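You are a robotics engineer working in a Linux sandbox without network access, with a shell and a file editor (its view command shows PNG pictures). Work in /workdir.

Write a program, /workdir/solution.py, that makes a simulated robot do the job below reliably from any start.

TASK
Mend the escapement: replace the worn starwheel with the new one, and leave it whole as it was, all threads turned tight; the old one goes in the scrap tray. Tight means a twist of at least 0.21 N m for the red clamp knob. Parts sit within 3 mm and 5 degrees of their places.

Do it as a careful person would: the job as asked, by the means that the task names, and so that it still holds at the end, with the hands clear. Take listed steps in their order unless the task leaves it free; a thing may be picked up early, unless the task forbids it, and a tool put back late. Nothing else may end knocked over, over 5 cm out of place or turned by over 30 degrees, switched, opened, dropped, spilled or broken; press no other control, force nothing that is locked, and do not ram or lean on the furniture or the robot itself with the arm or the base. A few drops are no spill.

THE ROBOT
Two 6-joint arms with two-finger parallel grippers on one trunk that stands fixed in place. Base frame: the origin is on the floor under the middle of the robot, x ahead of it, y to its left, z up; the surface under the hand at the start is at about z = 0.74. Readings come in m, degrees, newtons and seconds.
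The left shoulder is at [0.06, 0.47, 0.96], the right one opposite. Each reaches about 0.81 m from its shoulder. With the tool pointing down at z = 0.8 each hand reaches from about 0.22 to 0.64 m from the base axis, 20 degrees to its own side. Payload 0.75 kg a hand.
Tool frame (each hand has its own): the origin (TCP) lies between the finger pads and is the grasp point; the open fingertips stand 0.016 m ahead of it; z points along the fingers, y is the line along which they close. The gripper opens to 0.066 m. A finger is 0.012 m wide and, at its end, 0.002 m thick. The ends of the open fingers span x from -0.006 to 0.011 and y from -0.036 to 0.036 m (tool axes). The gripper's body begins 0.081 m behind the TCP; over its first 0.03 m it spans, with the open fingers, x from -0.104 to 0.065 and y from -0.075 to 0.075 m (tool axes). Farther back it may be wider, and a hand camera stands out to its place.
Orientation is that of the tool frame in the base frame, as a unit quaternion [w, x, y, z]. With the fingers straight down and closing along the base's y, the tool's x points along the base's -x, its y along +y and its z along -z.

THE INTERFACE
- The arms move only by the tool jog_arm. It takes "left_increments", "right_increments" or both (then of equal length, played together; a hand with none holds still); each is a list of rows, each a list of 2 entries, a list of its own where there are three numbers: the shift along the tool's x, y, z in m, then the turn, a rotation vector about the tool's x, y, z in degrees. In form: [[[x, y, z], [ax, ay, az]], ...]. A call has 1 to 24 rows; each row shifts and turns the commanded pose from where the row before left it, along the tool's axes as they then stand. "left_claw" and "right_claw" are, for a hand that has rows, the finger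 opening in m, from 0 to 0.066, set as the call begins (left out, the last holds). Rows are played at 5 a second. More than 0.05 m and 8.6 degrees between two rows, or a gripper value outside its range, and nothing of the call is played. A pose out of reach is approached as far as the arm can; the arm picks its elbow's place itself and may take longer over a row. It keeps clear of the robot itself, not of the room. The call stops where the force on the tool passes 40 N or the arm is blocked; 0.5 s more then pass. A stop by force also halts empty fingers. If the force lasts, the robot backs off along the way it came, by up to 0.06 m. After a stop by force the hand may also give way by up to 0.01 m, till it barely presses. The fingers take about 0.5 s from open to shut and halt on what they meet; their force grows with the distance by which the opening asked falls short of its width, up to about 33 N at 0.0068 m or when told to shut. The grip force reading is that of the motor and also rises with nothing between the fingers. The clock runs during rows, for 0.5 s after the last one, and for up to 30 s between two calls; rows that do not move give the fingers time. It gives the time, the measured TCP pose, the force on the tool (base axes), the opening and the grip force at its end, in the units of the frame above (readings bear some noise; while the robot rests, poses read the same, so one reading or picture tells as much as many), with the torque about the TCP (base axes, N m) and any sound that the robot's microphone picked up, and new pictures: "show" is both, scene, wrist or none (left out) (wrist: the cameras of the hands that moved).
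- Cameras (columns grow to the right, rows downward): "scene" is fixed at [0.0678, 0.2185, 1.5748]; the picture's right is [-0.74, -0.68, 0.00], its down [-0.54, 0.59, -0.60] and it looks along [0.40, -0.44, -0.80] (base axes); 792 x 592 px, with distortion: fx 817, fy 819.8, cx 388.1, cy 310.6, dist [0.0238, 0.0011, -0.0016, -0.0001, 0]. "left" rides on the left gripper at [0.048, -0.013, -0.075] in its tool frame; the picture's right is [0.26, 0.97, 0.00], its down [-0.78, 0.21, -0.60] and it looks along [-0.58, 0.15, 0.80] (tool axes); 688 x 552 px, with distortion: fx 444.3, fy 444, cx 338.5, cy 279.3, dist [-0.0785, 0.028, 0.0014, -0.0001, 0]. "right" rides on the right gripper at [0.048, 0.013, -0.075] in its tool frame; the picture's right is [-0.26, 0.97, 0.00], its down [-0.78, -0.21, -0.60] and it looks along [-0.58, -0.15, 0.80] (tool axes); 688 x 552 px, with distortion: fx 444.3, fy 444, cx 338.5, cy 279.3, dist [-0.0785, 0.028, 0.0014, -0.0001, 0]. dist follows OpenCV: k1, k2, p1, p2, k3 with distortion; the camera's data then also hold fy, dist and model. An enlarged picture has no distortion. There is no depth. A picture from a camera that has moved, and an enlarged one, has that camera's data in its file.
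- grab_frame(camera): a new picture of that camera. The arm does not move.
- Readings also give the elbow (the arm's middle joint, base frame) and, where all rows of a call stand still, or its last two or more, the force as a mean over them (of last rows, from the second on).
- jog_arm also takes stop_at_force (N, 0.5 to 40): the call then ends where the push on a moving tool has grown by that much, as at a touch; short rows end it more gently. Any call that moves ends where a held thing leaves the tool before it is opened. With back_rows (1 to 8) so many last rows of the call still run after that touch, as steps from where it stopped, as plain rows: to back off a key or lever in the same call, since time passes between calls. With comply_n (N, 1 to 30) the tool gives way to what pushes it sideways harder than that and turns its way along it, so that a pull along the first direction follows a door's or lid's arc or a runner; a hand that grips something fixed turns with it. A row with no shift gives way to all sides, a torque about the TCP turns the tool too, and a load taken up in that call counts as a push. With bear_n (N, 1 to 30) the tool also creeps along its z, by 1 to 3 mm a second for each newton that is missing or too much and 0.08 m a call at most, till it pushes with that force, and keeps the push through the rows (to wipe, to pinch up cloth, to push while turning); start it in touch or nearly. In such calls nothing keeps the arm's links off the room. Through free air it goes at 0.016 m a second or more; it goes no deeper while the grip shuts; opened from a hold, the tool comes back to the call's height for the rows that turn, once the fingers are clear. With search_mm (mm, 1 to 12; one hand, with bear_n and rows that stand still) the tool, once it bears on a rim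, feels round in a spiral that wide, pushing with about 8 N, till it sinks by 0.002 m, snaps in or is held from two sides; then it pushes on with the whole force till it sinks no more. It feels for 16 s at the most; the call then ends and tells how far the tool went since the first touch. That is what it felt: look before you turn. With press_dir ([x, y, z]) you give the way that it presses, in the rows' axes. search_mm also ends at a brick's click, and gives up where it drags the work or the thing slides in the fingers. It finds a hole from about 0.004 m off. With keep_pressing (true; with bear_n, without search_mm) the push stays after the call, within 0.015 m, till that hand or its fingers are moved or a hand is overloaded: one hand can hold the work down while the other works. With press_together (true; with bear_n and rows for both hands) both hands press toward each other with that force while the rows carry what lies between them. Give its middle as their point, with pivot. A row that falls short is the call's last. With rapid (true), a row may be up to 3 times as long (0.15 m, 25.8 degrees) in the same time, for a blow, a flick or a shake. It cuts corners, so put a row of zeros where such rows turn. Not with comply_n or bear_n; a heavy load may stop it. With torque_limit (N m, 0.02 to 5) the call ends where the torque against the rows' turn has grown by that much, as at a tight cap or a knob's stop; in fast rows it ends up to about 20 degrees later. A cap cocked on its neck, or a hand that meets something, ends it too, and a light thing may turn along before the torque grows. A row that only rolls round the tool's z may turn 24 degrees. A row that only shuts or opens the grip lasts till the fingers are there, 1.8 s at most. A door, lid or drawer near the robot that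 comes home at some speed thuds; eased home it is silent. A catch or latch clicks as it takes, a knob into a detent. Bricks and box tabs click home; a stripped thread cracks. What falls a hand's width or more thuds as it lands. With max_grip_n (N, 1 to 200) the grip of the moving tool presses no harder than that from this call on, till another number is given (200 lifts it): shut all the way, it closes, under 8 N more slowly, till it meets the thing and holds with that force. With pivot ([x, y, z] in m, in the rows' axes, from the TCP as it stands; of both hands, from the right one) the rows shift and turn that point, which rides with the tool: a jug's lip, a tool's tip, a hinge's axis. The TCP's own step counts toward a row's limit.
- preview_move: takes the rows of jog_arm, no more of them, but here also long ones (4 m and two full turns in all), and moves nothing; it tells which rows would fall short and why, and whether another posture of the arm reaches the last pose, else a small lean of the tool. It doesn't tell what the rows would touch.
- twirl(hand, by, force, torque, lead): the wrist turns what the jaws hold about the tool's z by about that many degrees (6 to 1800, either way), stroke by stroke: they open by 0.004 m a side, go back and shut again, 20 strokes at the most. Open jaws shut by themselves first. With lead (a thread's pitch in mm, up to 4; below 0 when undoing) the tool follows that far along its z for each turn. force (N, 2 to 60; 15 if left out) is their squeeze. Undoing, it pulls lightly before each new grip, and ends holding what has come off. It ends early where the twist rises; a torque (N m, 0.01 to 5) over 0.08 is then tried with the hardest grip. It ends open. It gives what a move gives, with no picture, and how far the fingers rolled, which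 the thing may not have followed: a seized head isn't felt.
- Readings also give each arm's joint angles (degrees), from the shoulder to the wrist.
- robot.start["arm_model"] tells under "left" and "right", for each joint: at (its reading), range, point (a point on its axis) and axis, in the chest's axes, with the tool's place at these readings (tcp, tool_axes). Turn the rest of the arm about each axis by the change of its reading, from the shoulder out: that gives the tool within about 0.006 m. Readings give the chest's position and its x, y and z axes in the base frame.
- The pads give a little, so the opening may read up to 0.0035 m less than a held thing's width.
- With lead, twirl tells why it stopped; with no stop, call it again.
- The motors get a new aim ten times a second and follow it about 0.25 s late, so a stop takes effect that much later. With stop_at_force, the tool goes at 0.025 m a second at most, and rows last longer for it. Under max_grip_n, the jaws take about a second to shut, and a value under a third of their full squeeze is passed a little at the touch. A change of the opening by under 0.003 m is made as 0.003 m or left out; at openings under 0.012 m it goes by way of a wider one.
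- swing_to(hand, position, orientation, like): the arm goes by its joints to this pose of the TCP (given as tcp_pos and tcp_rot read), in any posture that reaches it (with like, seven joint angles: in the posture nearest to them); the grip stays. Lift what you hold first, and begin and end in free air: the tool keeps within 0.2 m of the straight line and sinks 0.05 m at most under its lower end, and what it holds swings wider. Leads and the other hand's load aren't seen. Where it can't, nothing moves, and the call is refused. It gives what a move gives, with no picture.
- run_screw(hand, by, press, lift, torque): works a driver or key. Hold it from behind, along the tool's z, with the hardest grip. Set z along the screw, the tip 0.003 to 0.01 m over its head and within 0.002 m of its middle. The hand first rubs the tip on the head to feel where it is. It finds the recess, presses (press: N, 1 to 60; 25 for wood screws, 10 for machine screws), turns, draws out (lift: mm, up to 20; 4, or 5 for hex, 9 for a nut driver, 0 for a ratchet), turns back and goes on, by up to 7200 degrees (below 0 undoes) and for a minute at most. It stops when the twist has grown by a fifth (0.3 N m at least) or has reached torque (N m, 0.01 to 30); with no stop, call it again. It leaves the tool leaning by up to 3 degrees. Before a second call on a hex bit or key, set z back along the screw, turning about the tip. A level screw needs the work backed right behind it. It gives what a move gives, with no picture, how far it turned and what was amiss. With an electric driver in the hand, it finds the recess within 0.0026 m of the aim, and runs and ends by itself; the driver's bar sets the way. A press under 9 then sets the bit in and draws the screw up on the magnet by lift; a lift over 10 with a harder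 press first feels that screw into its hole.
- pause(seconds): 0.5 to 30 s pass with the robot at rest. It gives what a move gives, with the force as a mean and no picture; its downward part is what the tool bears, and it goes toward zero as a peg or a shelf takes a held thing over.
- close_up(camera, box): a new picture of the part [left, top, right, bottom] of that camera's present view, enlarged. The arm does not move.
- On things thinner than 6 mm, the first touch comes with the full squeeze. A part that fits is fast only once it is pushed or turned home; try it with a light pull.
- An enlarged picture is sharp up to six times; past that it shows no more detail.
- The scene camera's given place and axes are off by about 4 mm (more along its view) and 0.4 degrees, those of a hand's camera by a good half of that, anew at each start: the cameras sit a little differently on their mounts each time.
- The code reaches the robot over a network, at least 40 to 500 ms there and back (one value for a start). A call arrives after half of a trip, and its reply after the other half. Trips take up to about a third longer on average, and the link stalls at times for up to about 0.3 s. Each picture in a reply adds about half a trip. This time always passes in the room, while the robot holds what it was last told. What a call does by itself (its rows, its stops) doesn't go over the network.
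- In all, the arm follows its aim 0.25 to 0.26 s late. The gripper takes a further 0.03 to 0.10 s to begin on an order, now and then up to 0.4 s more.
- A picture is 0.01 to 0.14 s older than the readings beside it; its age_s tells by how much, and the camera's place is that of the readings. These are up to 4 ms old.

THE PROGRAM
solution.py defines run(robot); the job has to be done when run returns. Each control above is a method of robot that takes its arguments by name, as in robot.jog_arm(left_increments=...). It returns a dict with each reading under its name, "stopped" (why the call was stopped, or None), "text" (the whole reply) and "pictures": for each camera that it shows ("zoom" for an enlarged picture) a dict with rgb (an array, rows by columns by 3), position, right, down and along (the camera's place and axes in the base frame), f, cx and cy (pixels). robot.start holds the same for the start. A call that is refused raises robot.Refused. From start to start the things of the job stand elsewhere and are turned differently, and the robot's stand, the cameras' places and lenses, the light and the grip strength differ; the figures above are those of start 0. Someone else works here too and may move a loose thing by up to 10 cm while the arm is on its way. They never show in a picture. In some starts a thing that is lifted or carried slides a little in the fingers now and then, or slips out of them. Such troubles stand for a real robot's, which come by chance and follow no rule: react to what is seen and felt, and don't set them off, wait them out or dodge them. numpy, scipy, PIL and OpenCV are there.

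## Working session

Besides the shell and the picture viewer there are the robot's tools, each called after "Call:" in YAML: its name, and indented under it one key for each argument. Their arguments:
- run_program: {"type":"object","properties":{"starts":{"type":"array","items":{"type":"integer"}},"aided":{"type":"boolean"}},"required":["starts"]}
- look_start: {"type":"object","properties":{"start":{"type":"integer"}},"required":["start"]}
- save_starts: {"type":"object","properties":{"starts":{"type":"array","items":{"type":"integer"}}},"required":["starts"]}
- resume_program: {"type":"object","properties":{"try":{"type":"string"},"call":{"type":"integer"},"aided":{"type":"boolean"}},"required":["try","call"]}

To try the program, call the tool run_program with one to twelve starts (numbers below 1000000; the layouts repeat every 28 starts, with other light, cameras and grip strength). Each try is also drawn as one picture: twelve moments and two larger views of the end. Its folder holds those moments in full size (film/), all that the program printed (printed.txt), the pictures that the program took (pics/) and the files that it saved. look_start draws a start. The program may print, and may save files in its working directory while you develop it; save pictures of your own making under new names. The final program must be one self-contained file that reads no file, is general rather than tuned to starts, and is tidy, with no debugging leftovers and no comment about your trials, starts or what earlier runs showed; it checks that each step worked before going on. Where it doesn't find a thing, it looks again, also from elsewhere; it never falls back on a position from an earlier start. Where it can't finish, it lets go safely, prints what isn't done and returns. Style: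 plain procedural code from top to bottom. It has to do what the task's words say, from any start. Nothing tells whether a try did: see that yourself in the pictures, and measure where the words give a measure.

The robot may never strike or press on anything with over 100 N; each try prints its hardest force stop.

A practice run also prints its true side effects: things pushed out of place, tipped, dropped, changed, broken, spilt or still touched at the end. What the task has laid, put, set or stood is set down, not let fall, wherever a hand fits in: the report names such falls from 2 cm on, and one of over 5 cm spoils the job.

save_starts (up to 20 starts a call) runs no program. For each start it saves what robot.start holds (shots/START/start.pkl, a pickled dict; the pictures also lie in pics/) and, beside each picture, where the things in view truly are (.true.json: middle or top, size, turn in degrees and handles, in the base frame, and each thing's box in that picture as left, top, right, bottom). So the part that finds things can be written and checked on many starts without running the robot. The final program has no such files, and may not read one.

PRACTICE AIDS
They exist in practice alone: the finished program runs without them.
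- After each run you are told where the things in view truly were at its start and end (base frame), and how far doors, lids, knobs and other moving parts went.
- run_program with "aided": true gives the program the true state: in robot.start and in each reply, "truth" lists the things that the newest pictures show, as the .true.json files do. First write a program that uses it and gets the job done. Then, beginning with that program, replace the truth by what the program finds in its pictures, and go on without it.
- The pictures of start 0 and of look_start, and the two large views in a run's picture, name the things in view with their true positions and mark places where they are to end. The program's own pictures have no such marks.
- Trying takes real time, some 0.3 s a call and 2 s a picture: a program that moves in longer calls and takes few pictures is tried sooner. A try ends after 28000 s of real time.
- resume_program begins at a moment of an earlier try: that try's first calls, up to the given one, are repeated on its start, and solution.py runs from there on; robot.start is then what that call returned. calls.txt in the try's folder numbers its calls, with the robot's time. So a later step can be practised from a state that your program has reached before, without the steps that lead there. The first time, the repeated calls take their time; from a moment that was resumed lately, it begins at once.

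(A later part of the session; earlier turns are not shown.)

```bash
cd /workdir && cat src/e_look.py src/f_survey.py
```

```text
# ---------------------------------------------------------------- sighting things


TABLE, TRAY_FLOOR = 0.74, 0.744
HOUSING, KNOB, GUARD, WORN, NEW, TRAY = 'housing', 'red clamp knob', 'yellow guard', 'worn starwheel', 'new starwheel', 'scrap tray'
SEATED, ON_TABLE, IN_TRAY, ASTRAY = 'on the housing', 'on the table', 'in the tray', 'astray'
WHEEL = {'size': (0.028, 0.028, 0.030), 'area': 2e-3, 'period': 90, 'twins': (0, 45),
         'seat': shift(0, 0, 0.026), 'entry': 0.016, 'hold': (0.003, 0.008, 0.018), 'width': 0.022}
PARTS = {
    HOUSING: {'body': housing_shape(), 'size': (0.058, 0.082, 0.055)},
    KNOB: {'body': knob_shape(), 'size': (0.015, 0.015, 0.025), 'hue': (-12, 9, 0.5), 'area': 7e-4, 'period': 72, 'twins': (0, 24, 48),
           'seat': shift(0, -0.0441, 0.045), 'entry': 0.0093, 'hold': (0, 0.0047, 0.0188), 'width': 0.028},
    GUARD: {'body': guard_shape(), 'size': (0.025, 0.056, 0.011), 'hue': (37, 54, 0.58), 'area': 4.5e-3, 'period': 180, 'twins': (0,),
            'seat': shift(0, 0, 0.034), 'entry': 0.0203, 'hold': (-0.005, 0.012, 0.0055), 'width': 0.050},
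    WORN: {**WHEEL, 'body': wheel_shape(PLAIN, 5), 'hue': (20, 38, 0.33)},
    NEW: {**WHEEL, 'body': wheel_shape(GREEN, 4.17), 'hue': (120, 152, 0.38)},
    TRAY: {'body': tray_shape(), 'size': (0.060, 0.050, 0.028), 'hue': (11, 24, 0.55), 'area': 1.2e-2, 'period': 180, 'twins': (0,)}}


def seat_of(job, name):
    return job['at'][HOUSING] @ PARTS[name]['seat']


def seated(job):
    return [name for name, place in job['place'].items() if place == SEATED]


def screens(job, C, but, arm=None):
    """What may stand between a camera and a thing: the other things, and the hand's own fingers and load."""
    others = [(PARTS[name]['body'], inv(C) @ T, 0.3 * MM) for name, T in job['at'].items() if name not in (TRAY, *but)]
    if arm:
        others.append((fingers_shape(arm['gap']), inv(arm['mount']), 1 * MM))
        if arm['load'] and arm['load'] not in but:
            others.append((PARTS[arm['load']]['body'], inv(arm['mount']) @ arm['hold'], 1.5 * MM))
    return others


def calibrate(arm):
    """The camera's true place on the hand, from where it sees the fingers."""
    pic, body, T0 = picture(arm), fingers_shape(arm['gap']), inv(arm['mount'])
    first = arm['mount_doubt'][0, 0] > (2 * MM) ** 2
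    seen = fit(pic, body, T0, arm['mount_doubt'], start=sweep(pic, body, [T0], (), 24)[0] if first else None)
    note('   mount', arm['hand'], tw(arm['stated_mount'] @ seen['pose']), seen['share'], seen['count'])  # DEV
    if seen['share'] > 0.55:
        arm['mount'], arm['mount_doubt'] = inv(seen['pose']), seen['doubt'] + spread([0.3] * 3, [0.02] * 3)


def sensitivity(arm, W):
    """How the arm's errors show in the pose at which its camera sees a thing at W."""
    J = np.c_[forward(arm, arm['q'] + arm['error'][:6])[1], np.eye(6)[:, :3]]
    return -np.vstack([W[:3, :3].T @ (J[:3] + np.cross(J[3:].T, W[:3, 3] - tool(arm)[:3, 3]).T), W[:3, :3].T @ J[3:]])


def arm_doubt(arm, W):
    H = sensitivity(arm, W)
    return H @ arm['error_doubt'] @ H.T


def learn(arm, W, doubt, seen):
    """Put the arm's errors right by a sighting of a thing that was expected at W."""
    gain = arm['error_doubt'] @ sensitivity(arm, W).T @ np.linalg.inv(doubt)
    for _ in range(2):
        arm['error'] += gain @ to_twist(inv(W) @ camera(arm) @ seen['pose'])
    arm['error_doubt'] = arm['error_doubt'] - gain @ (doubt - seen['doubt']) @ gain.T


def pixels(pic, T, length):
    return min(110, length * pic['f'] / max(T[2, 3], 0.08))


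def whole_shape(job):
    return joined(PARTS[HOUSING]['body'], *[placed(PARTS[name]['body'], PARTS[name]['seat']) for name in seated(job)])


def sight_housing(job, arm):
    """The housing is fixed to the table, so each sight of it tells where the hand truly is."""
    W, pic, C = job['at'][HOUSING], picture(arm), camera(arm)
    arm['error_doubt'] += np.diag(np.r_[[0.1 * DEG] * 6, [0.3 * MM] * 3] ** 2)
    body, T0, doubt, wider = PARTS[HOUSING]['body'], inv(C) @ W, arm_doubt(arm, W) + spread([0.02] * 3, [0.02] * 3), 1
    seen = fit(pic, body, T0, doubt, screens(job, C, [HOUSING], arm))
    if seen['share'] < 0.7:
        whole, others = whole_shape(job), screens(job, C, [HOUSING, *seated(job)], arm)
        span = pixels(pic, T0, 0.005 + 3 * np.sqrt(np.trace(doubt[:2, :2])))
        rough = fit(pic, whole, T0, 4 * doubt, others, sweep(pic, whole, turned(T0, (-4, 0, 4)), others, span)[0], WIDE)['pose']
        again = fit(pic, body, T0, 4 * doubt, screens(job, W @ inv(rough), [HOUSING], arm), rough)
        if again['count'] > seen['count']:
            seen, wider = again, 4
    good = seen['share'] > 0.5 and seen['count'] > 35
    log(arm, HOUSING, seen, tw(inv(T0) @ seen['pose']), good)  # DEV
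    if good:
        arm['error_doubt'] *= wider
        learn(arm, W, wider * doubt, seen)
    return good


def fit_part(pic, name, T0, doubt, others, span=0):
    """The best fit of a part near a pose, in any of the turns that look nearly alike; a span (m) widens the search."""
    part, starts = PARTS[name], turned(T0, PARTS[name]['twins'])
    if span:
        starts = [sweep(pic, part['body'], turned(T, (-12, -6, 0, 6, 12)), others, pixels(pic, T0, span))[0] for T in starts]
    fits = [fit(pic, part['body'], T0 @ turn('z', twin), doubt, others, start, WIDE if span else NARROW) for twin, start in zip(part['twins'], starts)]
    return max(fits, key=lambda seen: seen['count'])


def sight(job, arm, name):
    """Find a standing part in the hand camera's picture, near where it was. What stands level also tells how the hand leans."""
    pic, C, W, place = picture(arm), camera(arm), job['at'][name], job['place'][name]
    own = {SEATED: spread([0.7, 0.7, 2], [0.3, 0.3, 20 if name == KNOB else 2]), ASTRAY: spread([4] * 3, [5] * 3)}.get(place, spread([8, 8, 0.3], [0.3, 0.3, 10]))
    others, doubt = screens(job, C, [name], arm), arm_doubt(arm, W) + own
    seen = fit_part(pic, name, inv(C) @ W, doubt, others)
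    if seen['share'] < 0.7 and (place != SEATED or name == KNOB):
        seen = max(seen, fit_part(pic, name, inv(C) @ W, doubt, others, 0.005 if place == SEATED else 0.025), key=lambda s: s['count'])
    good = seen['share'] > 0.55 and seen['count'] > 30
    log(arm, name, seen, tw(inv(W) @ C @ seen['pose']), good)  # DEV
    if good and place in (ON_TABLE, IN_TRAY):
        learn(arm, level(C @ seen['pose'], W[2, 3]), doubt, seen)
        job['at'][name] = level(camera(arm) @ seen['pose'], W[2, 3])
    elif good and (place == ASTRAY or name == KNOB):
        T = C @ seen['pose']
        job['at'][name] = T if place == ASTRAY else level(T, T[2, 3])
    return good


def sight_load(job, arm):
    """How the held part sits in the fingers."""
    name, pic, T0 = arm['load'], picture(arm), inv(arm['mount']) @ arm['hold']
    others, doubt = screens(job, camera(arm), [name], arm), spread([2, 2, 2], [2, 2, 4])
    seen = fit(pic, PARTS[name]['body'], T0, doubt, others)
    if seen['share'] < 0.7:
        seen = max(seen, fit_part(pic, name, T0, 9 * doubt, others, 0.009), key=lambda s: s['count'])
    good = seen['share'] > 0.5 and seen['count'] > 30
    log(arm, 'held ' + name, seen, tw(inv(T0) @ seen['pose']), good)  # DEV
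    if good:
        arm['hold'] = arm['mount'] @ seen['pose']
    return good

# ---------------------------------------------------------------- getting about and finding things


CELL = 0.0025
GRID = np.stack(np.meshgrid(np.arange(0.1, 0.7, CELL), np.arange(-0.45, 0.5, CELL), TABLE, indexing='ij'), -1)[:, :, 0]


def gap_to(job, name, points):
    """The distance from points to a thing's footprint, seen from above."""
    size, p = np.array(PARTS[name]['size'][:2]), np.abs(carry(inv(level(job['at'][name], TABLE)), points)[..., :2])
    return np.linalg.norm(p, axis=-1) - size[0] if size[0] == size[1] else np.linalg.norm((p - size).clip(0), axis=-1)


def span_of(name, W):
    """The lowest and the highest that a thing reaches."""
    heights = carry(W, PARTS[name]['body']['edges'][:, :3])[:, 2]
    return heights.min(), heights.max()


def part_pose(arm):
    return tool(arm) @ arm['hold']


def travel(arm, goal):
    if not move(arm, goal):
        raise Setback(f"the {arm['hand']} hand met something on its way")


def go(job, arm, goal):
    """Up, across and down: over everything on the way, and no higher than that needs."""
    here, load = tool(arm), arm['load']
    if np.linalg.norm((goal - here)[:2, 3]) > 0.015 or np.linalg.norm(way_to(here, goal)[3:]) > 20 * DEG:
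        path = np.linspace(here[:3, 3], goal[:3, 3], 20)
        width, hang = 0.07, 0.03
        if load:
            width, hang = PARTS[load]['size'][1] + 0.02, max(T[2, 3] - span_of(load, T @ arm['hold'])[0] for T in (here, goal))
        tops = [span_of(name, T)[1] for name, T in job['at'].items() if gap_to(job, name, path).min() < width]
        height = max([TABLE + 0.025, *tops]) + hang + 0.014
        for via in (here, goal):
            if via[2, 3] < height - 0.003:
                travel(arm, raised(via, height - via[2, 3]))
            elif via is goal and here[2, 3] > goal[2, 3] + 0.05:
                travel(arm, raised(via, 0.03))
    travel(arm, goal)


def park(job, arm):
    if not arm['parked']:
        go(job, arm, hand_pose((0.25, 0.34 * arm['side'], TABLE + 0.25), -50 * arm['side']))
        arm['parked'] = True


def call_in(job, arm):
    """One hand works at a time; the other waits aside."""
    park(job, job['arms'][arm is job['arms'][0]])
    arm['parked'] = False


def scene_view(job):
    for arm in job['arms']:
        park(job, arm)
    return dict(job['robot'].grab_frame(camera='scene')['pictures']['scene']), job['scene'], None


def hand_view(job, arm, T):
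    call_in(job, arm)
    go(job, arm, T)
    grip(arm, OPEN, show='wrist')
    calibrate(arm)
    if HOUSING in job['at'] and sight_housing(job, arm):
        map_table(job, picture(arm), camera(arm))
    return picture(arm), camera(arm), arm


def near_views(job, point):
    """Pictures from above a point, each with its camera's pose and its arm."""
    for arm in sorted(job['arms'], key=lambda arm: (arm['parked'], -arm['side'] * point[1])):
        for by, height in ((0, 0.12), (60, 0.11), (-60, 0.11), (0, 0.19)):
            T = hand_pose((*point[:2], TABLE + height), bearing(arm, point) + by) @ shift(0.2 * height, 0, 0)
            if strain(arm, raised(T, -0.03), 0.6) < np.inf:
                yield hand_view(job, arm, T)


def wide_views(job):
    """Pictures of the whole table: the fixed camera's, then the hands' from high above."""
    yield scene_view(job)
    for x, y, yaw in ((0.28, 0.06, -10), (0.28, 0.24, -10), (0.42, 0.2, -90)):
        for arm in job['arms']:
            yield hand_view(job, arm, hand_pose((x, y * arm['side'], TABLE + 0.22), yaw * arm['side'], -8))


def candidates(job, name, pic, C, z):
    """The places of the patches of a thing's colour, those nearest to its last place first."""
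    part, near = PARTS[name], job['at'].get(name, job['at'].get(HOUSING, shift(0.4, 0, 0)))[:3, 3]
    places = [p for p, area in patches(pic, C, part['hue'], z + part['size'][2] / 2) if 0.15 < area / part['area'] < 2.5 and np.linalg.norm((p - near)[:2]) < 0.45]
    return [shift(p[0], p[1], z) for p in sorted(places, key=lambda p: np.linalg.norm((p - near)[:2]))[:4]]


def find_housing(job, first):
    body = whole_shape(job)
    for pic, C, arm in chain([(first, job['scene'], None)], wide_views(job)):
        for W in candidates(job, GUARD, pic, C, TABLE + 0.04):
            T0, others = inv(C) @ level(W, TABLE), screens(job, C, [], arm)
            T0 = sweep(pic, body, turned(T0, range(0, 360, 6)), others, pixels(pic, T0, 0.035))[0]
            seen = fit(pic, body, T0, spread([15] * 3, [4, 4, 6] if arm else [0.5, 0.5, 6]), others)
            note('   find housing', tw(C @ seen['pose']), seen['share'], seen['count'])  # DEV
            if seen['share'] > 0.45 and seen['count'] > 150:
                W = job['at'][HOUSING] = level(C @ seen['pose'], TABLE)
                job['at'].update({name: seat_of(job, name) for name in seated(job)})
                if not arm:
                    job['scene'] = shift(*(W - C @ seen['pose'])[:3, 3]) @ C
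                return
    raise RuntimeError('the escapement was not found')


def spot(job, name, pic, C, arm):
    """Look for a thing at every patch of its colour; note where it is, and what it rests on."""
    part, others, finds = PARTS[name], screens(job, C, [name], arm), []
    loose = arm and name != TRAY
    for z in (TABLE, TABLE + 0.035) if loose else (TABLE,):
        for W in candidates(job, name, pic, C, z):
            if z == TABLE or gap_to(job, HOUSING, W[:3, 3]) < 0.02:
                poses = turned(inv(C) @ W, np.arange(0, part['period'] / len(part['twins']), 6))
                T0 = sweep(pic, part['body'], poses, others, pixels(pic, poses[0], 0.004 + 0.5 * part['size'][1]))[0]
                finds.append(fit_part(pic, name, T0, spread([15] * 3, [12] * 3) if loose else spread([8, 8, 6], [2, 2, 10]), others, 0.004 if loose else 0))
                note('   spot', name, tw(C @ finds[-1]['pose']), finds[-1]['share'], finds[-1]['count'])  # DEV
    finds = [seen for seen in finds if seen['share'] > 0.6 and seen['count'] > 50]
    if not finds:
        return False
    W = C @ max(finds, key=lambda seen: seen['count'])['pose']
    if name in job['at']:
        off = yaw_of(W) - yaw_of(job['at'][name])
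        W = W @ turn('z', wrapped(off, part['period']) - off)
    job['at'][name], job['place'][name] = resting(job, name, W) if loose else (level(W, TABLE), ON_TABLE)
    return True


def resting(job, name, W):
    """What a part at this pose rests on, and its pose made true to that."""
    off = to_twist(inv(seat_of(job, name)) @ W)
    if tilt_of(W) < 4 and np.hypot(*off[:2]) < 0.002 and -0.002 < off[2] < (0.009 if name == KNOB else 0.002):
        return level(W, W[2, 3]), SEATED
    if tilt_of(W) < 4 and W[2, 3] < TRAY_FLOOR + 0.005 and TRAY in job['at'] and gap_to(job, TRAY, W[:3, 3]) == 0:
        return level(W, TRAY_FLOOR), IN_TRAY
    if tilt_of(W) < 3 and abs(W[2, 3] - TABLE) < 0.003:
        return level(W, TABLE), ON_TABLE
    return W, ASTRAY


def find(job, name):
    views = [near_views(job, job['at'][name][:3, 3])] if name in job['at'] else []
    if not any(spot(job, name, *view) for group in views + [wide_views(job)] for view in group):
        raise RuntimeError(f'the {name} was not found')


def map_table(job, pic, C):
    """Mark the cells in which a picture shows the plain table top that surrounds the housing."""
    X = carry(inv(C), GRID.reshape(-1, 3))
    uv = project(pic, X).reshape(*GRID.shape[:2], 2).astype(np.float32)
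    _, saturation, bright = cv2.split(cv2.remap(colours(pic), uv, None, cv2.INTER_NEAREST))
    bright = cv2.GaussianBlur(bright, (0, 0), 0.8)
    ring = (np.abs(gap_to(job, HOUSING, GRID) - 0.04) < 0.02) & (saturation < 0.15) & (bright > 0.6)
    if ring.sum() > 300:
        bright /= np.median(bright[ring])
        even = cv2.morphologyEx(bright, cv2.MORPH_GRADIENT, np.ones((3, 3))) < 0.1
        plain = even & (saturation < 0.15) & (np.abs(bright - 1) < 0.3) & (X[:, 2] > 0.05).reshape(even.shape)
        labels = cv2.connectedComponents(plain.astype(np.uint8), connectivity=4)[1]
        touching = np.bincount(labels[ring & plain], minlength=labels.max() + 1) > 40
        job['table'] |= cv2.morphologyEx(touching[labels].astype(np.uint8), cv2.MORPH_CLOSE, np.ones((5, 5))) > 0


def look_round(job, pic):
    """The fixed camera tells where the table is bare, and whether something on it has been moved."""
    map_table(job, pic, job['scene'])
    for name in [name for name, place in job['place'].items() if place == ON_TABLE]:
        last = job['at'].get(name)
        if spot(job, name, pic, job['scene'], None) and last is not None and not 0.015 < np.linalg.norm((job['at'][name] - last)[:2, 3]) < 0.2:
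            job['at'][name] = last


def free_spots(job, name):
    """Level poses on the bare table with room for a part and the fingers, the handiest first."""
    W, size = job['at'][HOUSING], PARTS[name]['size']
    room = cv2.distanceTransform(job['table'].astype(np.uint8), cv2.DIST_L2, 5) * CELL + 0.008
    for other in job['at']:
        if other != name:
            room = np.minimum(room, gap_to(job, other, GRID) - 0.006)
    spots = []
    for yaw in (0, 90, -90) if name == GUARD else (0,):
        along = np.round((W @ turn('z', yaw))[:2, 1] * (size[1] - size[0]) / CELL).astype(int)
        spare = np.min([np.roll(room, k * along, (0, 1)) for k in (-1, 0, 1)], 0) - size[0] - 0.016
        cost = np.linalg.norm(GRID - W[:3, 3], axis=-1) + 0.6 * (GRID[..., 0] - W[0, 3] + 0.05).clip(0) - 3 * spare.clip(None, 0.015) + abs(yaw) / 3000
        fits, facing = spare[::4, ::4] > 0, turn('z', yaw_of(W) + yaw)
        spots += [(c, shift(*p) @ facing) for c, p in zip(cost[::4, ::4][fits], GRID[::4, ::4][fits])]
    return [T for _, T in sorted(spots, key=lambda item: item[0])]
```

```bash
cd /workdir && cat src/g_hands.py src/h_task.py
```

```text
# ---------------------------------------------------------------- handling


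def opening_for(name):
    return min(OPEN, PARTS[name]['width'] + 0.015)


def holding(arm, name):
    return abs(arm['gap'] - PARTS[name]['width'] + 0.001) < 0.003 and not arm['slipped']


def grasp_pose(name, W, yaw, lean):
    x, z, height = PARTS[name]['hold']
    tipped = from_twist(np.r_[carry(W, [0, 0, height]), unit(np.cross((0, 0, 1), W[:3, 2])) * tilt_of(W) * DEG])
    return tipped @ hand_pose((0, 0, 0), yaw, lean) @ shift(-x, 0, -z)


def crowding(job, name, T):
    """How many points of the open hand come within 2 mm of the table or of another thing."""
    half = opening_for(name) / 2
    corners = [(x, side * (half + y), z) for side in (1, -1) for x in (-0.03, 0, 0.03) for y, z in ((0.045, -0.04), (0.042, -0.081))]
    corners += [(x, y, -0.081) for x in (-0.104, 0.065) for y in (-0.075, 0, 0.075)]
    points = carry(T, np.vstack([fingers_shape(2 * half)['edges'][::6, :3], corners]))
    near = points[:, 2] < TABLE + 0.001
    for other, W in job['at'].items():
        if other != name and (other != TRAY or gap_to(job, TRAY, T[:3, 3]) > 0):
            P = carry(inv(W), points)
            near |= np.any([(P @ planes[:, :3].T < planes[:, 3] + 0.002).all(1) for planes in PARTS[other]['body']['solids']], 0)
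    return near.sum()


def grasps(job, name, W, crowded=True, reach=REACH):
    """The ways to take a part at W: their cost, arm, yaw and lean, and the tool's pose on the part."""
    ways = []
    for arm in job['arms']:
        yaws = yaw_of(W) + np.array([90, -90]) if name == GUARD else bearing(arm, W[:3, 3]) + np.arange(-75, 76, 15)
        for yaw, lean in [(yaw, lean) for yaw in yaws for lean in ((0, 5, 10, 15) if name in (WORN, NEW) else (0,))]:
            T = grasp_pose(name, W, yaw, lean)
            if strain(arm, T, reach) < np.inf:
                ways.append((strain(arm, T) + (2 * crowding(job, name, T) if crowded else 0), arm, yaw, lean, inv(W) @ T))
    return ways


def easiest(ways, goals, reach=REACH):
    """The arm, yaw and lean of the easiest grasp that also reaches one of the goals; None if there is none."""
    costs = [cost + strain(arm, np.array(goals) @ T, reach).min() for cost, arm, _, _, T in ways]
    return ways[np.argmin(costs)][1:4] if costs and min(costs) < np.inf else None


def take_hold(job, arm, name, yaw, lean):
    """Come down on a part in steps, looking at each, and shut the fingers on it."""
    call_in(job, arm)
    first, place = job['at'][name], job['place'][name]

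    def goal(height):
        W = job['at'][name]
        return grasp_pose(name, W, yaw + wrapped(yaw_of(W) - yaw_of(first)) * (name == GUARD), lean) @ shift(0, 0, -height)
    go(job, arm, raised(goal(0), 0.06))
    grip(arm, opening_for(name), show='wrist')
    calibrate(arm)
    for height in (0.035, 0.022, 0, None):
        anchored = sight_housing(job, arm)
        if not sight(job, arm, name) and not (anchored and place == SEATED and name != KNOB):
            raise Setback(f'the {name} is not where it was')
        if np.linalg.norm((job['at'][name] - first)[:2, 3]) > 0.03:
            raise Setback(f'the {name} has been moved')
        if height is not None:
            settle(arm, goal(height), 2 * MM if height else 1 * MM)
    note('   grasp miss', way_to(tool(arm), goal(0))[:3] / MM)  # DEV
    if np.linalg.norm((tool(arm) - goal(0))[:3, 3]) > 0.004:
        raise Setback(f'the fingers did not get round the {name}')
    shut_on(job, arm, name)


def shut_on(job, arm, name):
    grip(arm, 0)
    say(arm, '   gripped')  # DEV
    if not holding(arm, name):
        raise Setback(f'the fingers missed the {name}')
    arm['hold'] = inv(tool(arm)) @ job['at'][name]
    arm['hold'][1, 3] -= carry(arm['hold'], [0, 0, PARTS[name]['hold'][2]])[1]


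def lift(job, arm, name):
    by = 0.012 + (PARTS[name]['entry'] if job['place'][name] == SEATED and name != KNOB else 0)
    arm['load'], start = name, tool(arm)
    del job['at'][name], job['place'][name]
    for height in (0.4 * by, by):
        move(arm, raised(start, height), pace=0.006, free=False)
        say(arm, '   lifted')  # DEV
    sight_housing(job, arm)
    check_load(job, arm)


def check_load(job, arm):
    if not holding(arm, arm['load']) or not sight_load(job, arm):
        raise Setback(f"the {arm['load']} is not in the fingers as it should be")


def lower(arm, goal):
    """Down past a pose until something bears the load; gives how far above the pose that was."""
    for past in (0.004, 0.008, 0.012, 0.016):
        move(arm, raised(goal, -past), pace=0.006, free=False)
        above = tool(arm)[2, 3] - goal[2, 3]
        note('      lower', past, way_to(tool(arm), goal)[:3] / MM, arm['reply'][arm['hand'] + '_force'])  # DEV
        if above + past > 0.003:
            break
    relax(arm)
    return above


def let_go(job, arm, name, W, place):
    job['at'][name], job['place'][name], arm['load'] = W, place, None
    grip(arm, opening_for(name))
    move(arm, tool(arm) @ shift(0, 0, -0.035), pace=0.012, show='wrist')
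    sight_housing(job, arm)
    if not sight(job, arm, name):
        raise Setback(f'the {name} is not seen {place}')


def nearest_goal(arm, goals):
    costs = strain(arm, np.array(goals) @ inv(arm['hold']))
    if costs.min() == np.inf:
        raise Setback(f"the {arm['load']} is held so that its place is out of reach")
    return goals[costs.argmin()]


def over_tray(job, arm, W):
    """Look at the tray before going into it; gives W moved to its middle."""
    for height in (0.05, 0.09, 0.09):
        go(job, arm, raised(W @ inv(arm['hold']), height) @ shift(0.3 * height, 0, 0))
        seen = sight(job, arm, TRAY)
        if not seen:
            spot(job, TRAY, picture(arm), camera(arm), arm)
        W = shift(*(job['at'][TRAY] - W)[:2, 3], 0) @ W
        if seen:
            return W
    raise Setback(f'the {TRAY} is not where it was')


def set_down(job, arm, W, place):
    if place == IN_TRAY:
        W = over_tray(job, arm, W)
    go(job, arm, raised(W @ inv(arm['hold']), 0.025))
    sight_housing(job, arm)
    check_load(job, arm)
    settle(arm, raised(W @ inv(arm['hold']), 0.010), 3 * MM)
    if lower(arm, W @ inv(arm['hold'])) > 0.009:
        raise Setback(f"something is in the way under the {arm['load']}")
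    let_go(job, arm, arm['load'], level(part_pose(arm), W[2, 3]), place)


def aim_for(arm, W):
    """The tool's pose that brings the held part to W. The knob is turned by the wrist, so there the hand stays plumb."""
    T = W @ inv(arm['hold'])
    if arm['load'] == KNOB:
        T = hand_pose(T[:3, 3], yaw_of(T @ DOWN))
        T = shift(*(W - T @ arm['hold'])[:3, 3]) @ T
    return T


def off_seat(arm, seat):
    """How far the held part's holes are beside their pegs, and how high it is above its seat."""
    miss = to_twist(inv(seat) @ part_pose(arm))
    lever = {KNOB: 0, GUARD: 0.044}.get(arm['load'], 0.006)
    return np.hypot(abs(miss[0]) + lever * abs(miss[5]), miss[1]), miss[2]


def look_at_both(job, arm):
    sight_housing(job, arm)
    check_load(job, arm)


def insert(job, arm, seat):
    """Hover over the pegs until the camera shows the holes in line, then go down; where it lands on them, try again beside that."""
    name, entry = arm['load'], PARTS[arm['load']]['entry']
    go(job, arm, aim_for(arm, raised(seat, entry + 0.014)))
    look_at_both(job, arm)
    for dx, dy in ((0, 0), (0, 0), (0.7, 0), (-0.7, 0), (0, 0.7), (0, -0.7)):
        aim = seat @ shift(dx * MM, dy * MM, 0)
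        for _ in range(4):
            settle(arm, aim_for(arm, raised(aim, entry + 0.004)), 0.7 * MM)
            look_at_both(job, arm)
            note('   hover', np.array(off_seat(arm, aim)) / MM, tw(inv(seat) @ part_pose(arm)))  # DEV
            if off_seat(arm, aim)[0] < 0.7 * MM:
                break
        for height in np.arange(entry + 0.001, -0.007, -0.003):
            move(arm, aim_for(arm, raised(aim, height)), pace=0.003, free=False, wiggle=1)
            note('      down', height / MM, tw(inv(seat) @ part_pose(arm)), arm['reply'][arm['hand'] + '_force'])  # DEV
            if off_seat(arm, seat)[1] - height > 0.0045:
                break
        look_at_both(job, arm)
        note('   stopped', tw(inv(seat) @ part_pose(arm)))  # DEV
        home = off_seat(arm, seat)[1] < (entry - 0.001 if name == KNOB else 0.0015)
        relax(arm)
        if home:
            return
        move(arm, raised(tool(arm), entry + 0.004 - off_seat(arm, seat)[1]), pace=0.004, free=False)
    raise Setback(f'the {name} does not go home')

# ---------------------------------------------------------------- the job


STROKE = 160
FIRM, ENOUGH = 0.38, 0.30


def regrip_knob(job, arm, to):
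    relax(arm)
    grip(arm, opening_for(KNOB))
    roll(arm, to, show='wrist')
    sight_housing(job, arm)
    if not sight(job, arm, KNOB):
        raise Setback(f'the {KNOB} is not seen on its stud')
    note('   knob height', (job['at'][KNOB] - seat_of(job, KNOB))[:3, 3] / MM)  # DEV
    settle(arm, grasp_pose(KNOB, job['at'][KNOB], yaw_of(tool(arm) @ DOWN), 0), 1 * MM)
    shut_on(job, arm, KNOB)


def knob_height(job):
    return job['at'][KNOB][2, 3] - seat_of(job, KNOB)[2, 3]


def comes_off(arm):
    start = tool(arm)
    move(arm, raised(start, 0.006), pace=0.003, free=False)
    note('   rise', (tool(arm) - start)[:3, 3] / MM, arm['reply'][arm['hand'] + '_force'])  # DEV
    return tool(arm)[2, 3] - start[2, 3] > 0.0025


def unscrew(job, arm):
    for _ in range(14):
        roll(arm, STROKE)
        if knob_height(job) > 0.003 and comes_off(arm):
            return
        regrip_knob(job, arm, -STROKE)
    raise Setback(f'the {KNOB} does not come off')


def twist_on(arm):
    return arm['reply'][arm['hand'] + '_wrist_torque'][2]


def tighten(arm):
    """Turn on in short steps while reading the twist; gives the most that it reached."""
    peak, loaded = 0, 0
    while peak < FIRM and loaded < 40 and roll_of(arm) > -STROKE:
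        slack = twist_on(arm) < 0.1
        play(arm, turned(arm['aim'], [3, 6] if slack and peak < 0.1 else [2]), still=2)
        peak, loaded = max(peak, twist_on(arm)), loaded + (not slack)
        note('      twist', roll_of(arm), twist_on(arm), arm['gap'])  # DEV
    return peak


def screw_home(job, arm):
    """Stroke by stroke, the camera following the knob down its thread, until it is tight on the guard."""
    for stroke in range(14):
        height = knob_height(job)
        if stroke > 3 and height > 0.006:
            break
        if height > 0.005:
            play(arm, [raised(arm['aim'], -0.002)])
        free = roll(arm, -STROKE, 6 if height < 0.0016 else 23, torque_limit=0.15)
        say(arm, '   stroke')  # DEV
        peak = 0 if free else tighten(arm)
        if peak > ENOUGH:
            relax(arm)
            let_go(job, arm, KNOB, raised(seat_of(job, KNOB), max(0, height - 0.0005)), SEATED)
            note('   TIGHT', peak, knob_height(job) / MM)  # DEV
            job['tight'] = knob_height(job) < 0.0015
            if job['tight']:
                return print(f'The {KNOB} was turned tight with {peak:.2f} N m.')
            take_hold(job, arm, KNOB, bearing(arm, job['at'][KNOB][:3, 3]), 0)
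            break
        regrip_knob(job, arm, STROKE)
    unscrew(job, arm)
    lift(job, arm, KNOB)
    raise Setback(f'the {KNOB} did not run down its thread')


def goals_for(job, name, place):
    if place == IN_TRAY:
        return turned(level(job['at'][TRAY], TRAY_FLOOR), range(0, 360, 15))
    return turned(seat_of(job, name), range(0, 360, {NEW: 90, GUARD: 360, KNOB: 15}[name]))


def way_by_table(job, name, ways, onward=None):
    """A grasp and the poses at a free spot of the table that it reaches, and from which the onward goals can be reached."""
    empty = not any(arm['load'] for arm in job['arms'])
    for _ in chain([None], wide_views(job) if empty else []):
        for W in free_spots(job, name):
            goals = turned(W, [0] if name == GUARD else range(0, 360, 15))
            way = easiest(ways, goals, EASY_REACH)
            if way and (not onward or easiest(grasps(job, name, W, False, EASY_REACH), onward)):
                return way, goals
    raise RuntimeError(f'there is no room within reach for the {name}')


def set_aside(job, arm):
    name = arm['load']
    move(arm, raised(tool(arm), 0.02), pace=0.006, free=False)
    _, goals = way_by_table(job, name, [(0, arm, 0, 0, inv(arm['hold']))])
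    set_down(job, arm, nearest_goal(arm, goals), ON_TABLE)


def transfer(job, name, place):
    """Take a part to its place; if no hand reaches both ends, to a spot of the table from which one does."""
    look_round(job, scene_view(job)[0])
    for lost in [other for other in job['place'] if other not in job['at']]:
        find(job, lost)
    ways = grasps(job, name, job['at'][name])
    goals = None if place == ON_TABLE else goals_for(job, name, place)
    way = goals and easiest(ways, goals)
    if not way:
        (way, goals), place = way_by_table(job, name, ways, goals), ON_TABLE
    arm, yaw, lean = way
    note('PLAN', name, place, arm['hand'], yaw, lean, tw(goals[0]))  # DEV
    take_hold(job, arm, name, yaw, lean)
    if name == KNOB and job['place'][KNOB] == SEATED:
        if place == SEATED:
            return screw_home(job, arm)
        job['tight'] = False
        unscrew(job, arm)
    lift(job, arm, name)
    check(job, name + ' held')  # DEV
    W = nearest_goal(arm, goals)
    if place != SEATED:
        return set_down(job, arm, W, place)
    insert(job, arm, W)
    check(job, name + ' in')  # DEV
    if name != KNOB:
        return let_go(job, arm, name, W, SEATED)
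    job['at'][KNOB], job['place'][KNOB], arm['load'] = level(part_pose(arm), part_pose(arm)[2, 3]), SEATED, None
    screw_home(job, arm)


def recover(job, name):
    """After a setback: empty the fingers, draw them clear, and find the part again."""
    for arm in job['arms']:
        if arm['load'] and holding(arm, arm['load']):
            set_aside(job, arm)
        elif not arm['parked']:
            if arm['load']:
                job['at'][arm['load']], job['place'][arm['load']] = part_pose(arm), ASTRAY
            arm['load'], arm['slipped'] = None, False
            grip(arm, min(OPEN, arm['gap'] + 0.014))
            move(arm, raised(tool(arm), 0.04), pace=0.012)
            find(job, name)


def done(job, name, place):
    return job['place'].get(name) == place and ((name, place) != (KNOB, SEATED) or job['tight'])


def bring(job, name, place):
    shaken = False
    for _ in range(10):
        try:
            if shaken:
                recover(job, name)
                shaken = False
                check(job, 'recovered')  # DEV
            if done(job, name, place):
                return
            transfer(job, name, place)
            check(job, name + ' ' + job['place'][name])  # DEV
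        except Setback as setback:
            print(f'Trying again: {setback}.')
            check(job, 'setback')  # DEV
            shaken = True
    raise RuntimeError(f'the {name} could not be put {place}')


def inspect(job):
    unseen = [NEW, GUARD, KNOB]
    for _, _, arm in near_views(job, job['at'][HOUSING][:3, 3]):
        unseen = [name for name in unseen if not sight(job, arm, name)]
        if not unseen:
            return
    raise RuntimeError(f"the {' and the '.join(unseen)} could not be seen in place")


def withdraw(job, arm):
    """Whatever is still held is lowered until it rests; then the hand opens and goes aside."""
    if arm['load'] and holding(arm, arm['load']):
        drop = span_of(arm['load'], part_pose(arm))[0] - TABLE + 0.008
        move(arm, raised(tool(arm), -drop), pace=0.005, free=False, stop_at_force=15)
    arm['load'] = None
    if not arm['parked']:
        grip(arm, min(OPEN, arm['gap'] + 0.014))
        move(arm, raised(tool(arm), 0.03), pace=0.012)
        park(job, arm)


STEPS = [(KNOB, ON_TABLE), (GUARD, ON_TABLE), (WORN, IN_TRAY), (NEW, SEATED), (GUARD, SEATED), (KNOB, SEATED)]


def run(robot):
    job = {'robot': robot, 'arms': [make_arm(robot, hand) for hand in ('left', 'right')], 'at': {}, 'tight': True,
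           'place': {KNOB: SEATED, GUARD: SEATED, WORN: SEATED, NEW: ON_TABLE, TRAY: ON_TABLE},
           'scene': stated_pose(robot.start['pictures']['scene']), 'table': np.zeros(GRID.shape[:2], bool)}
    begin(job)  # DEV
    try:
        first = dict(robot.start['pictures']['scene'])
        find_housing(job, first)
        look_round(job, first)
        for name, place in STEPS:
            bring(job, name, place)
        inspect(job)
        print('The escapement is mended.')
    except (Setback, RuntimeError, robot.Refused) as trouble:
        print(f'Stopped: {trouble}.')
        for name, place in STEPS[2:]:
            if not done(job, name, place):
                print(f"Not done: the {name} is not {'tight ' * (name == KNOB)}{place}.")
    for arm in sorted(job['arms'], key=lambda arm: arm['parked']):
        try:
            withdraw(job, arm)
        except (Setback, robot.Refused) as trouble:
            print(f"The {arm['hand']} hand could not be taken aside: {trouble}.")
    finish(job)  # DEV
```

```bash
cd /workdir && cat src/dev_hooks.py dev/build.py dev/ed.py dev/all.py dev/dbg.py dev/show.py dev/digest.py dev/knob.py dev/slides.py; nproc; free -g
```

```text
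import pickle
np.set_printoptions(precision=2, suppress=True, linewidth=200, legacy='1.25')
LOG, CALLS, COUNT = [], [], [0]
import builtins
NOTES = None
def jot(*a): builtins.print(*a, file=NOTES, flush=True)
def print(*a): jot(*a); builtins.print(*a)
def note(*a): jot(*[round(float(x), 3) if isinstance(x, float) else x for x in a])
def remark(arm):
    r = arm['reply']; h = arm['hand']
    CALLS.append({'hand': h, 'time': r['time'], 'q': arm['q'].copy(), 'aim': arm.get('dev_aim'), 'force': r[h + '_force'], 'torque': r[h + '_wrist_torque'], 'gap': arm['gap'], 'load': arm['load'], 'stopped': r['stopped'], 'truth': r.get('truth')})
    extra = [l for l in r['text'].split('\n') if l and not l.startswith(('left', 'right', 'chest', 'time', 'picture', 'Picture', 'stopped', 'truth'))]
    if extra or r['stopped']: jot('   !!', r['time'], h, r['stopped'], extra)
def tw(T):
    v = to_twist(T); return np.round(np.r_[v[:3] * 1000, np.degrees(v[3:])], 2)
def say(arm, tag):
    r = arm['reply']; h = arm['hand']
    jot(tag, 't', r['time'], 'tool', tool(arm)[:3, 3] * 1000, 'J', r[h + '_joint angles'], 'F', r[h + '_force'], r[h + '_wrist_torque'], 'gap', r[h + '_finger_gap'], r[h + '_grip_force'])
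def log(arm, name, seen, change, good):
    jot('   see', arm['reply']['time'], name, change, round(seen['share'], 2), seen['count'], '' if good else 'BAD')
    LOG.append({'hand': arm['hand'], 'time': arm['reply']['time'], 'name': name, 'seen': seen, 'q': arm['q'].copy(), 'gap': arm['gap'], 'mount': arm['mount'].copy(), 'good': good,
                'position': list(arm['pic']['position']), 'age': arm['pic']['age_s'], 'load': arm['load'], 'hold': arm.get('hold'), 'at': dict(JOB['at']), 'camera': camera(arm)})
class Counted:
    def __init__(self, robot): self.robot, self.start, self.Refused = robot, robot.start, robot.Refused
    def __getattr__(self, name):
        def call(**k):
            COUNT[0] += 1
            return getattr(self.robot, name)(**k)
        return call
def begin(job):
    global JOB, NOTES
    NOTES = open('notes.txt', 'w')
    JOB = job
    job['robot'] = Counted(job['robot'])
    for arm in job['arms']: arm['robot'] = job['robot']
def state_of(job):
    s = {k: v for k, v in job.items() if k not in ('robot', 'arms')}
    s['arms'] = [{k: v for k, v in a.items() if k not in ('robot', 'pic', 'reply')} for a in job['arms']]
    return s
def check(job, tag):
    jot('=====', tag, 'call', COUNT[0], ' '.join(f"{n.split()[0]}:{T[0,3]*1000:.0f},{T[1,3]*1000:.0f},{T[2,3]*1000:.0f},{yaw_of(T):.0f}" for n, T in job['at'].items()))
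    pickle.dump(state_of(job), open(f'state_{COUNT[0]}.pkl', 'wb'))
    finish(job)
def finish(job):
    pickle.dump({'log': LOG, 'calls': CALLS, 'state': state_of(job)}, open('log.pkl', 'wb'))
def zoom(job, arm, P, half):
    pic = picture(arm); u, v = project(pic, carry(inv(camera(arm)), [P]))[0]
    u = int(np.clip(u, half * 1.25, 688 - half * 1.25)); v = int(np.clip(v, half, 552 - half))
    job['robot'].close_up(camera=arm['hand'], box=[int(u - half * 1.25), v - half, int(u + half * 1.25), v + half])
import sys, glob
# build.py [final] [task file]
final = 'final' in sys.argv
task = [a for a in sys.argv[1:] if a.endswith('.py')]
files = sorted(f for f in glob.glob('/workdir/src/[a-z]_*.py'))
text = ''.join(open(f).read() for f in files)
if final:
    text = ''.join(l for l in text.splitlines(True) if not l.rstrip().endswith('# DEV'))
else:
    text += open('/workdir/src/dev_hooks.py').read() + ''.join('\n' + open(t).read() for t in task)
state = [a for a in sys.argv[1:] if a.endswith('.pkl')]
if state:
    import base64, zlib
    text += f'''
import base64, zlib
def restore(robot):
    job = pickle.loads(zlib.decompress(base64.b64decode({base64.b64encode(zlib.compress(open(state[0], "rb").read()))!r})))
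    job['robot'] = robot; begin(job); COUNT[0] = {int(state[0].split('_')[-1][:-4])}
    for arm in job['arms']:
        if arm['hand'] + '_tcp_pos' in robot.start: take_reading(arm, robot.start)
        else: take_reading(arm, job['robot'].pause(seconds=0.5))
    return job
'''
open('/workdir/solution.py', 'w').write(text)
compile(text, 'solution.py', 'exec')
print(len(text.splitlines()), 'lines')
def sub(path, old, new, count=1):
    path='/workdir/src/'+path
    s=open(path).read(); assert old in s, (path, old); open(path,'w').write(s.replace(old,new,count))
import glob as _g
for _f in sorted(_g.glob('/workdir/src/[a-z]_*.py')): exec(compile(open(_f).read(),_f,'exec'))
exec(open("/workdir/src/dev_hooks.py").read()); print=builtins.print; exec(open('/workdir/dev/dbg.py').read())
import json, pickle
from PIL import Image
def load(path):
    path=path if path.startswith('/') else '/workdir/'+path
    p=json.load(open(path+'.json')); p['rgb']=np.array(Image.open(path+'.png').convert('RGB')); return p
def overlay(pic, items, scale=2, crop=None, others=()):
    img=cv2.resize(pic['rgb'],None,fx=scale,fy=scale,interpolation=cv2.INTER_CUBIC)
    for body,T in items:
        oth=[(b,t,0.0) for b,t in items if b is not body]+list(others)
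        k,uv,n,tone,sure=seen_edges(pic,body,T,oth,True)
        if not len(k): continue
        off,st=find_steps(pic,uv,n,tone,2)
        for (u,v),o,s in zip(uv,off,st):
            c=(0,255,0) if abs(o)<1 and s>5 else (255,0,255)
            cv2.circle(img,(int(round(((u+.5)*scale-.5)*16)),int(round(((v+.5)*scale-.5)*16))),16,c,-1,cv2.LINE_AA,4)
    if crop: img=img[int(crop[1]*scale):int(crop[3]*scale),int(crop[0]*scale):int(crop[2]*scale)]
    return img
def save(imgs,cols=2,path='/tmp/a.png'):
    h=max(i.shape[0] for i in imgs); w=max(i.shape[1] for i in imgs); rows=(len(imgs)+cols-1)//cols
    W=np.zeros((rows*h,cols*w,3),np.uint8)
    for k,i in enumerate(imgs): W[k//cols*h:k//cols*h+i.shape[0],k%cols*w:k%cols*w+i.shape[1]]=i
    Image.fromarray(W).save(path)
def tw(T):
    v=to_twist(T); return np.round(np.r_[v[:3]*1000,np.degrees(v[3:])],2)
np.set_printoptions(precision=2,suppress=True,linewidth=200)
import glob
def run_log(run):
    d=pickle.load(open(f'/workdir/runs/{run}/log.pkl','rb')); metas=[(f[:-5],json.load(open(f))) for f in sorted(glob.glob(f'/workdir/runs/{run}/pics/*.json')) if 'true' not in f]
    for e in d['log']:
        m=[f for f,j in metas if f.endswith(e['hand']) and np.allclose(j['position'],e['position'],atol=1e-6) and abs(j.get('age_s',0)-e['age'])<1e-6]
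        e['file']=m[0] if m else None
    return d
import sys
exec(open('/workdir/dev/all.py').read())
run=sys.argv[1]; ts=[float(t) for t in sys.argv[2].split(',')]; sc=float(sys.argv[3]) if len(sys.argv)>3 else .75
d=run_log(run); ims=[]
for t in ts:
    es=[e for e in d['log'] if abs(e['time']-t)<.06]
    pic=load(es[0]['file']); items=[(PARTS[e['name'].replace('held ','')]['body'],e['seen']['pose']) for e in es]
    ims.append(overlay(pic,items,1,others=[(fingers_shape(es[0]['gap']),inv(es[0]['mount']),.001)]))
save([cv2.resize(i,None,fx=sc,fy=sc,interpolation=cv2.INTER_AREA) for i in ims],min(len(ims),int(1600/688/sc)))
import sys,re,glob,collections
import numpy as np
for d in sorted(sum([glob.glob(f'/workdir/runs/{a}*') for a in sys.argv[1:]],[]), key=lambda d:(d.split('/')[-1][:3],int(d.split('start')[-1]))):
    L=(open(d+'/notes.txt').read() if glob.glob(d+'/notes.txt') else open(d+'/printed.txt').read()).split('\n')
    sh=collections.defaultdict(list)
    for l in L:
        m=re.match(r'\s+see ([\d.]+) (.*?) \[(.*)\] ([\d.]+) (\d+) ?(BAD)?',l)
        if m and not m[6]: sh[m[2].replace(' starwheel','').replace('red clamp ','').replace('yellow ','')].append(float(m[4]))
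    print('##',d.split('/')[-1],' '.join(f'{k}:{min(v):.2f}' for k,v in sh.items()),'| hovers',sum('hover' in l for l in L),'stops',[re.sub(r'\s+',' ',l)[8:] for l in L if l.startswith('   stopped')])
    print('   plans',[' '.join(re.match(r'PLAN (\w+) .* (?:on|in) the (\w+) (\w+) (\S+) (\S+)',l).groups()) for l in L if l.startswith('PLAN')])
    bad=[l for l in L if 'BAD' in l]
    if bad: print('   BAD:',[' '.join(re.match(r'\s+see ([\d.]+) (.*?) \[.*\] ([\d.]+ \d+)',l).groups()) for l in bad][:14])
    for l in L:
        if ('!!' in l and 'torque grew' not in l) or l.startswith(('Trying','Stopped','Not done','Traceback','The ')) or 'Error' in l: print('  ',l.strip()[:190])
import glob,re,sys
for d in sorted(sum([glob.glob(f'/workdir/runs/{a}*') for a in sys.argv[1:]],[])):
    f=d+'/notes.txt' if glob.glob(d+'/notes.txt') else d+'/printed.txt'
    L=open(f).read().split('\n')
    idx=[i for i,l in enumerate(L) if 'red clamp knob in call' in l]
    for i in idx:
        out=[re.sub(r'\s+',' ',L[i-1]).split('[')[1].split()[2]]; z=None
        for l in L[i+1:]:
            if l.startswith('====='): break
            m=re.search(r'(gripped|stroke) t .*tool \[(.*?)\].*F \[(.*?)\]',l)
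            if m:
                zz=float(m[2].split()[2]); F=float(m[3].split(',')[2])
                if m[1]=='stroke' and z: out.append(f'({zz-z:+.1f},F{F:.0f})')
                z=zz
            if 'knob height' in l: out.append(l.split('[')[1].strip(' ]').split()[2])
        print(d.split('/')[-1],' '.join(out))
    out=[]
    for l in L:
        if 'knob held' in l: break
        if 'knob height' in l: out.append(l.split('[')[1].strip(' ]').split()[2])
        if 'rise' in l: out.append('r'+l.split('[')[1].strip(' ]').split()[2].strip(']'))
    print('      undo',' '.join(out))
import sys,glob,pickle
exec(open('/workdir/dev/all.py').read())
for r in sorted(sum([glob.glob(f'/workdir/runs/{a}*') for a in sys.argv[1:]],[])):
    try: d=pickle.load(open(r+'/log.pkl','rb'))
    except Exception: continue
    out=[]
    for e in d['log']:
        if e['name'].startswith('held'):
            H=e['mount']@e['seen']['pose']; v=H[:3,3]-e['hold'][:3,3]; a=np.linalg.norm(to_twist(inv(e['hold'])@H)[3:5])/DEG
            if np.linalg.norm(v)>1.6*MM or a>4: out.append((e['time'],f"{e['name'].split()[1]} {np.round(v/MM,1).tolist()} {a:.0f}d{'' if e['good'] else ' BAD'}"))
    for c in d['calls']:
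        if c['stopped'] and 'left the tool' in c['stopped']: out.append((c['time'],'OUT '+str(c['load']).split()[0]))
    if out: print(r.split('/')[-1],'; '.join(f'{t} {s}' for t,s in sorted(out)[:9]))
2
               total        used        free      shared  buff/cache   available
Mem:               3           0           3           0           0           3
Swap:              0           0           0
```

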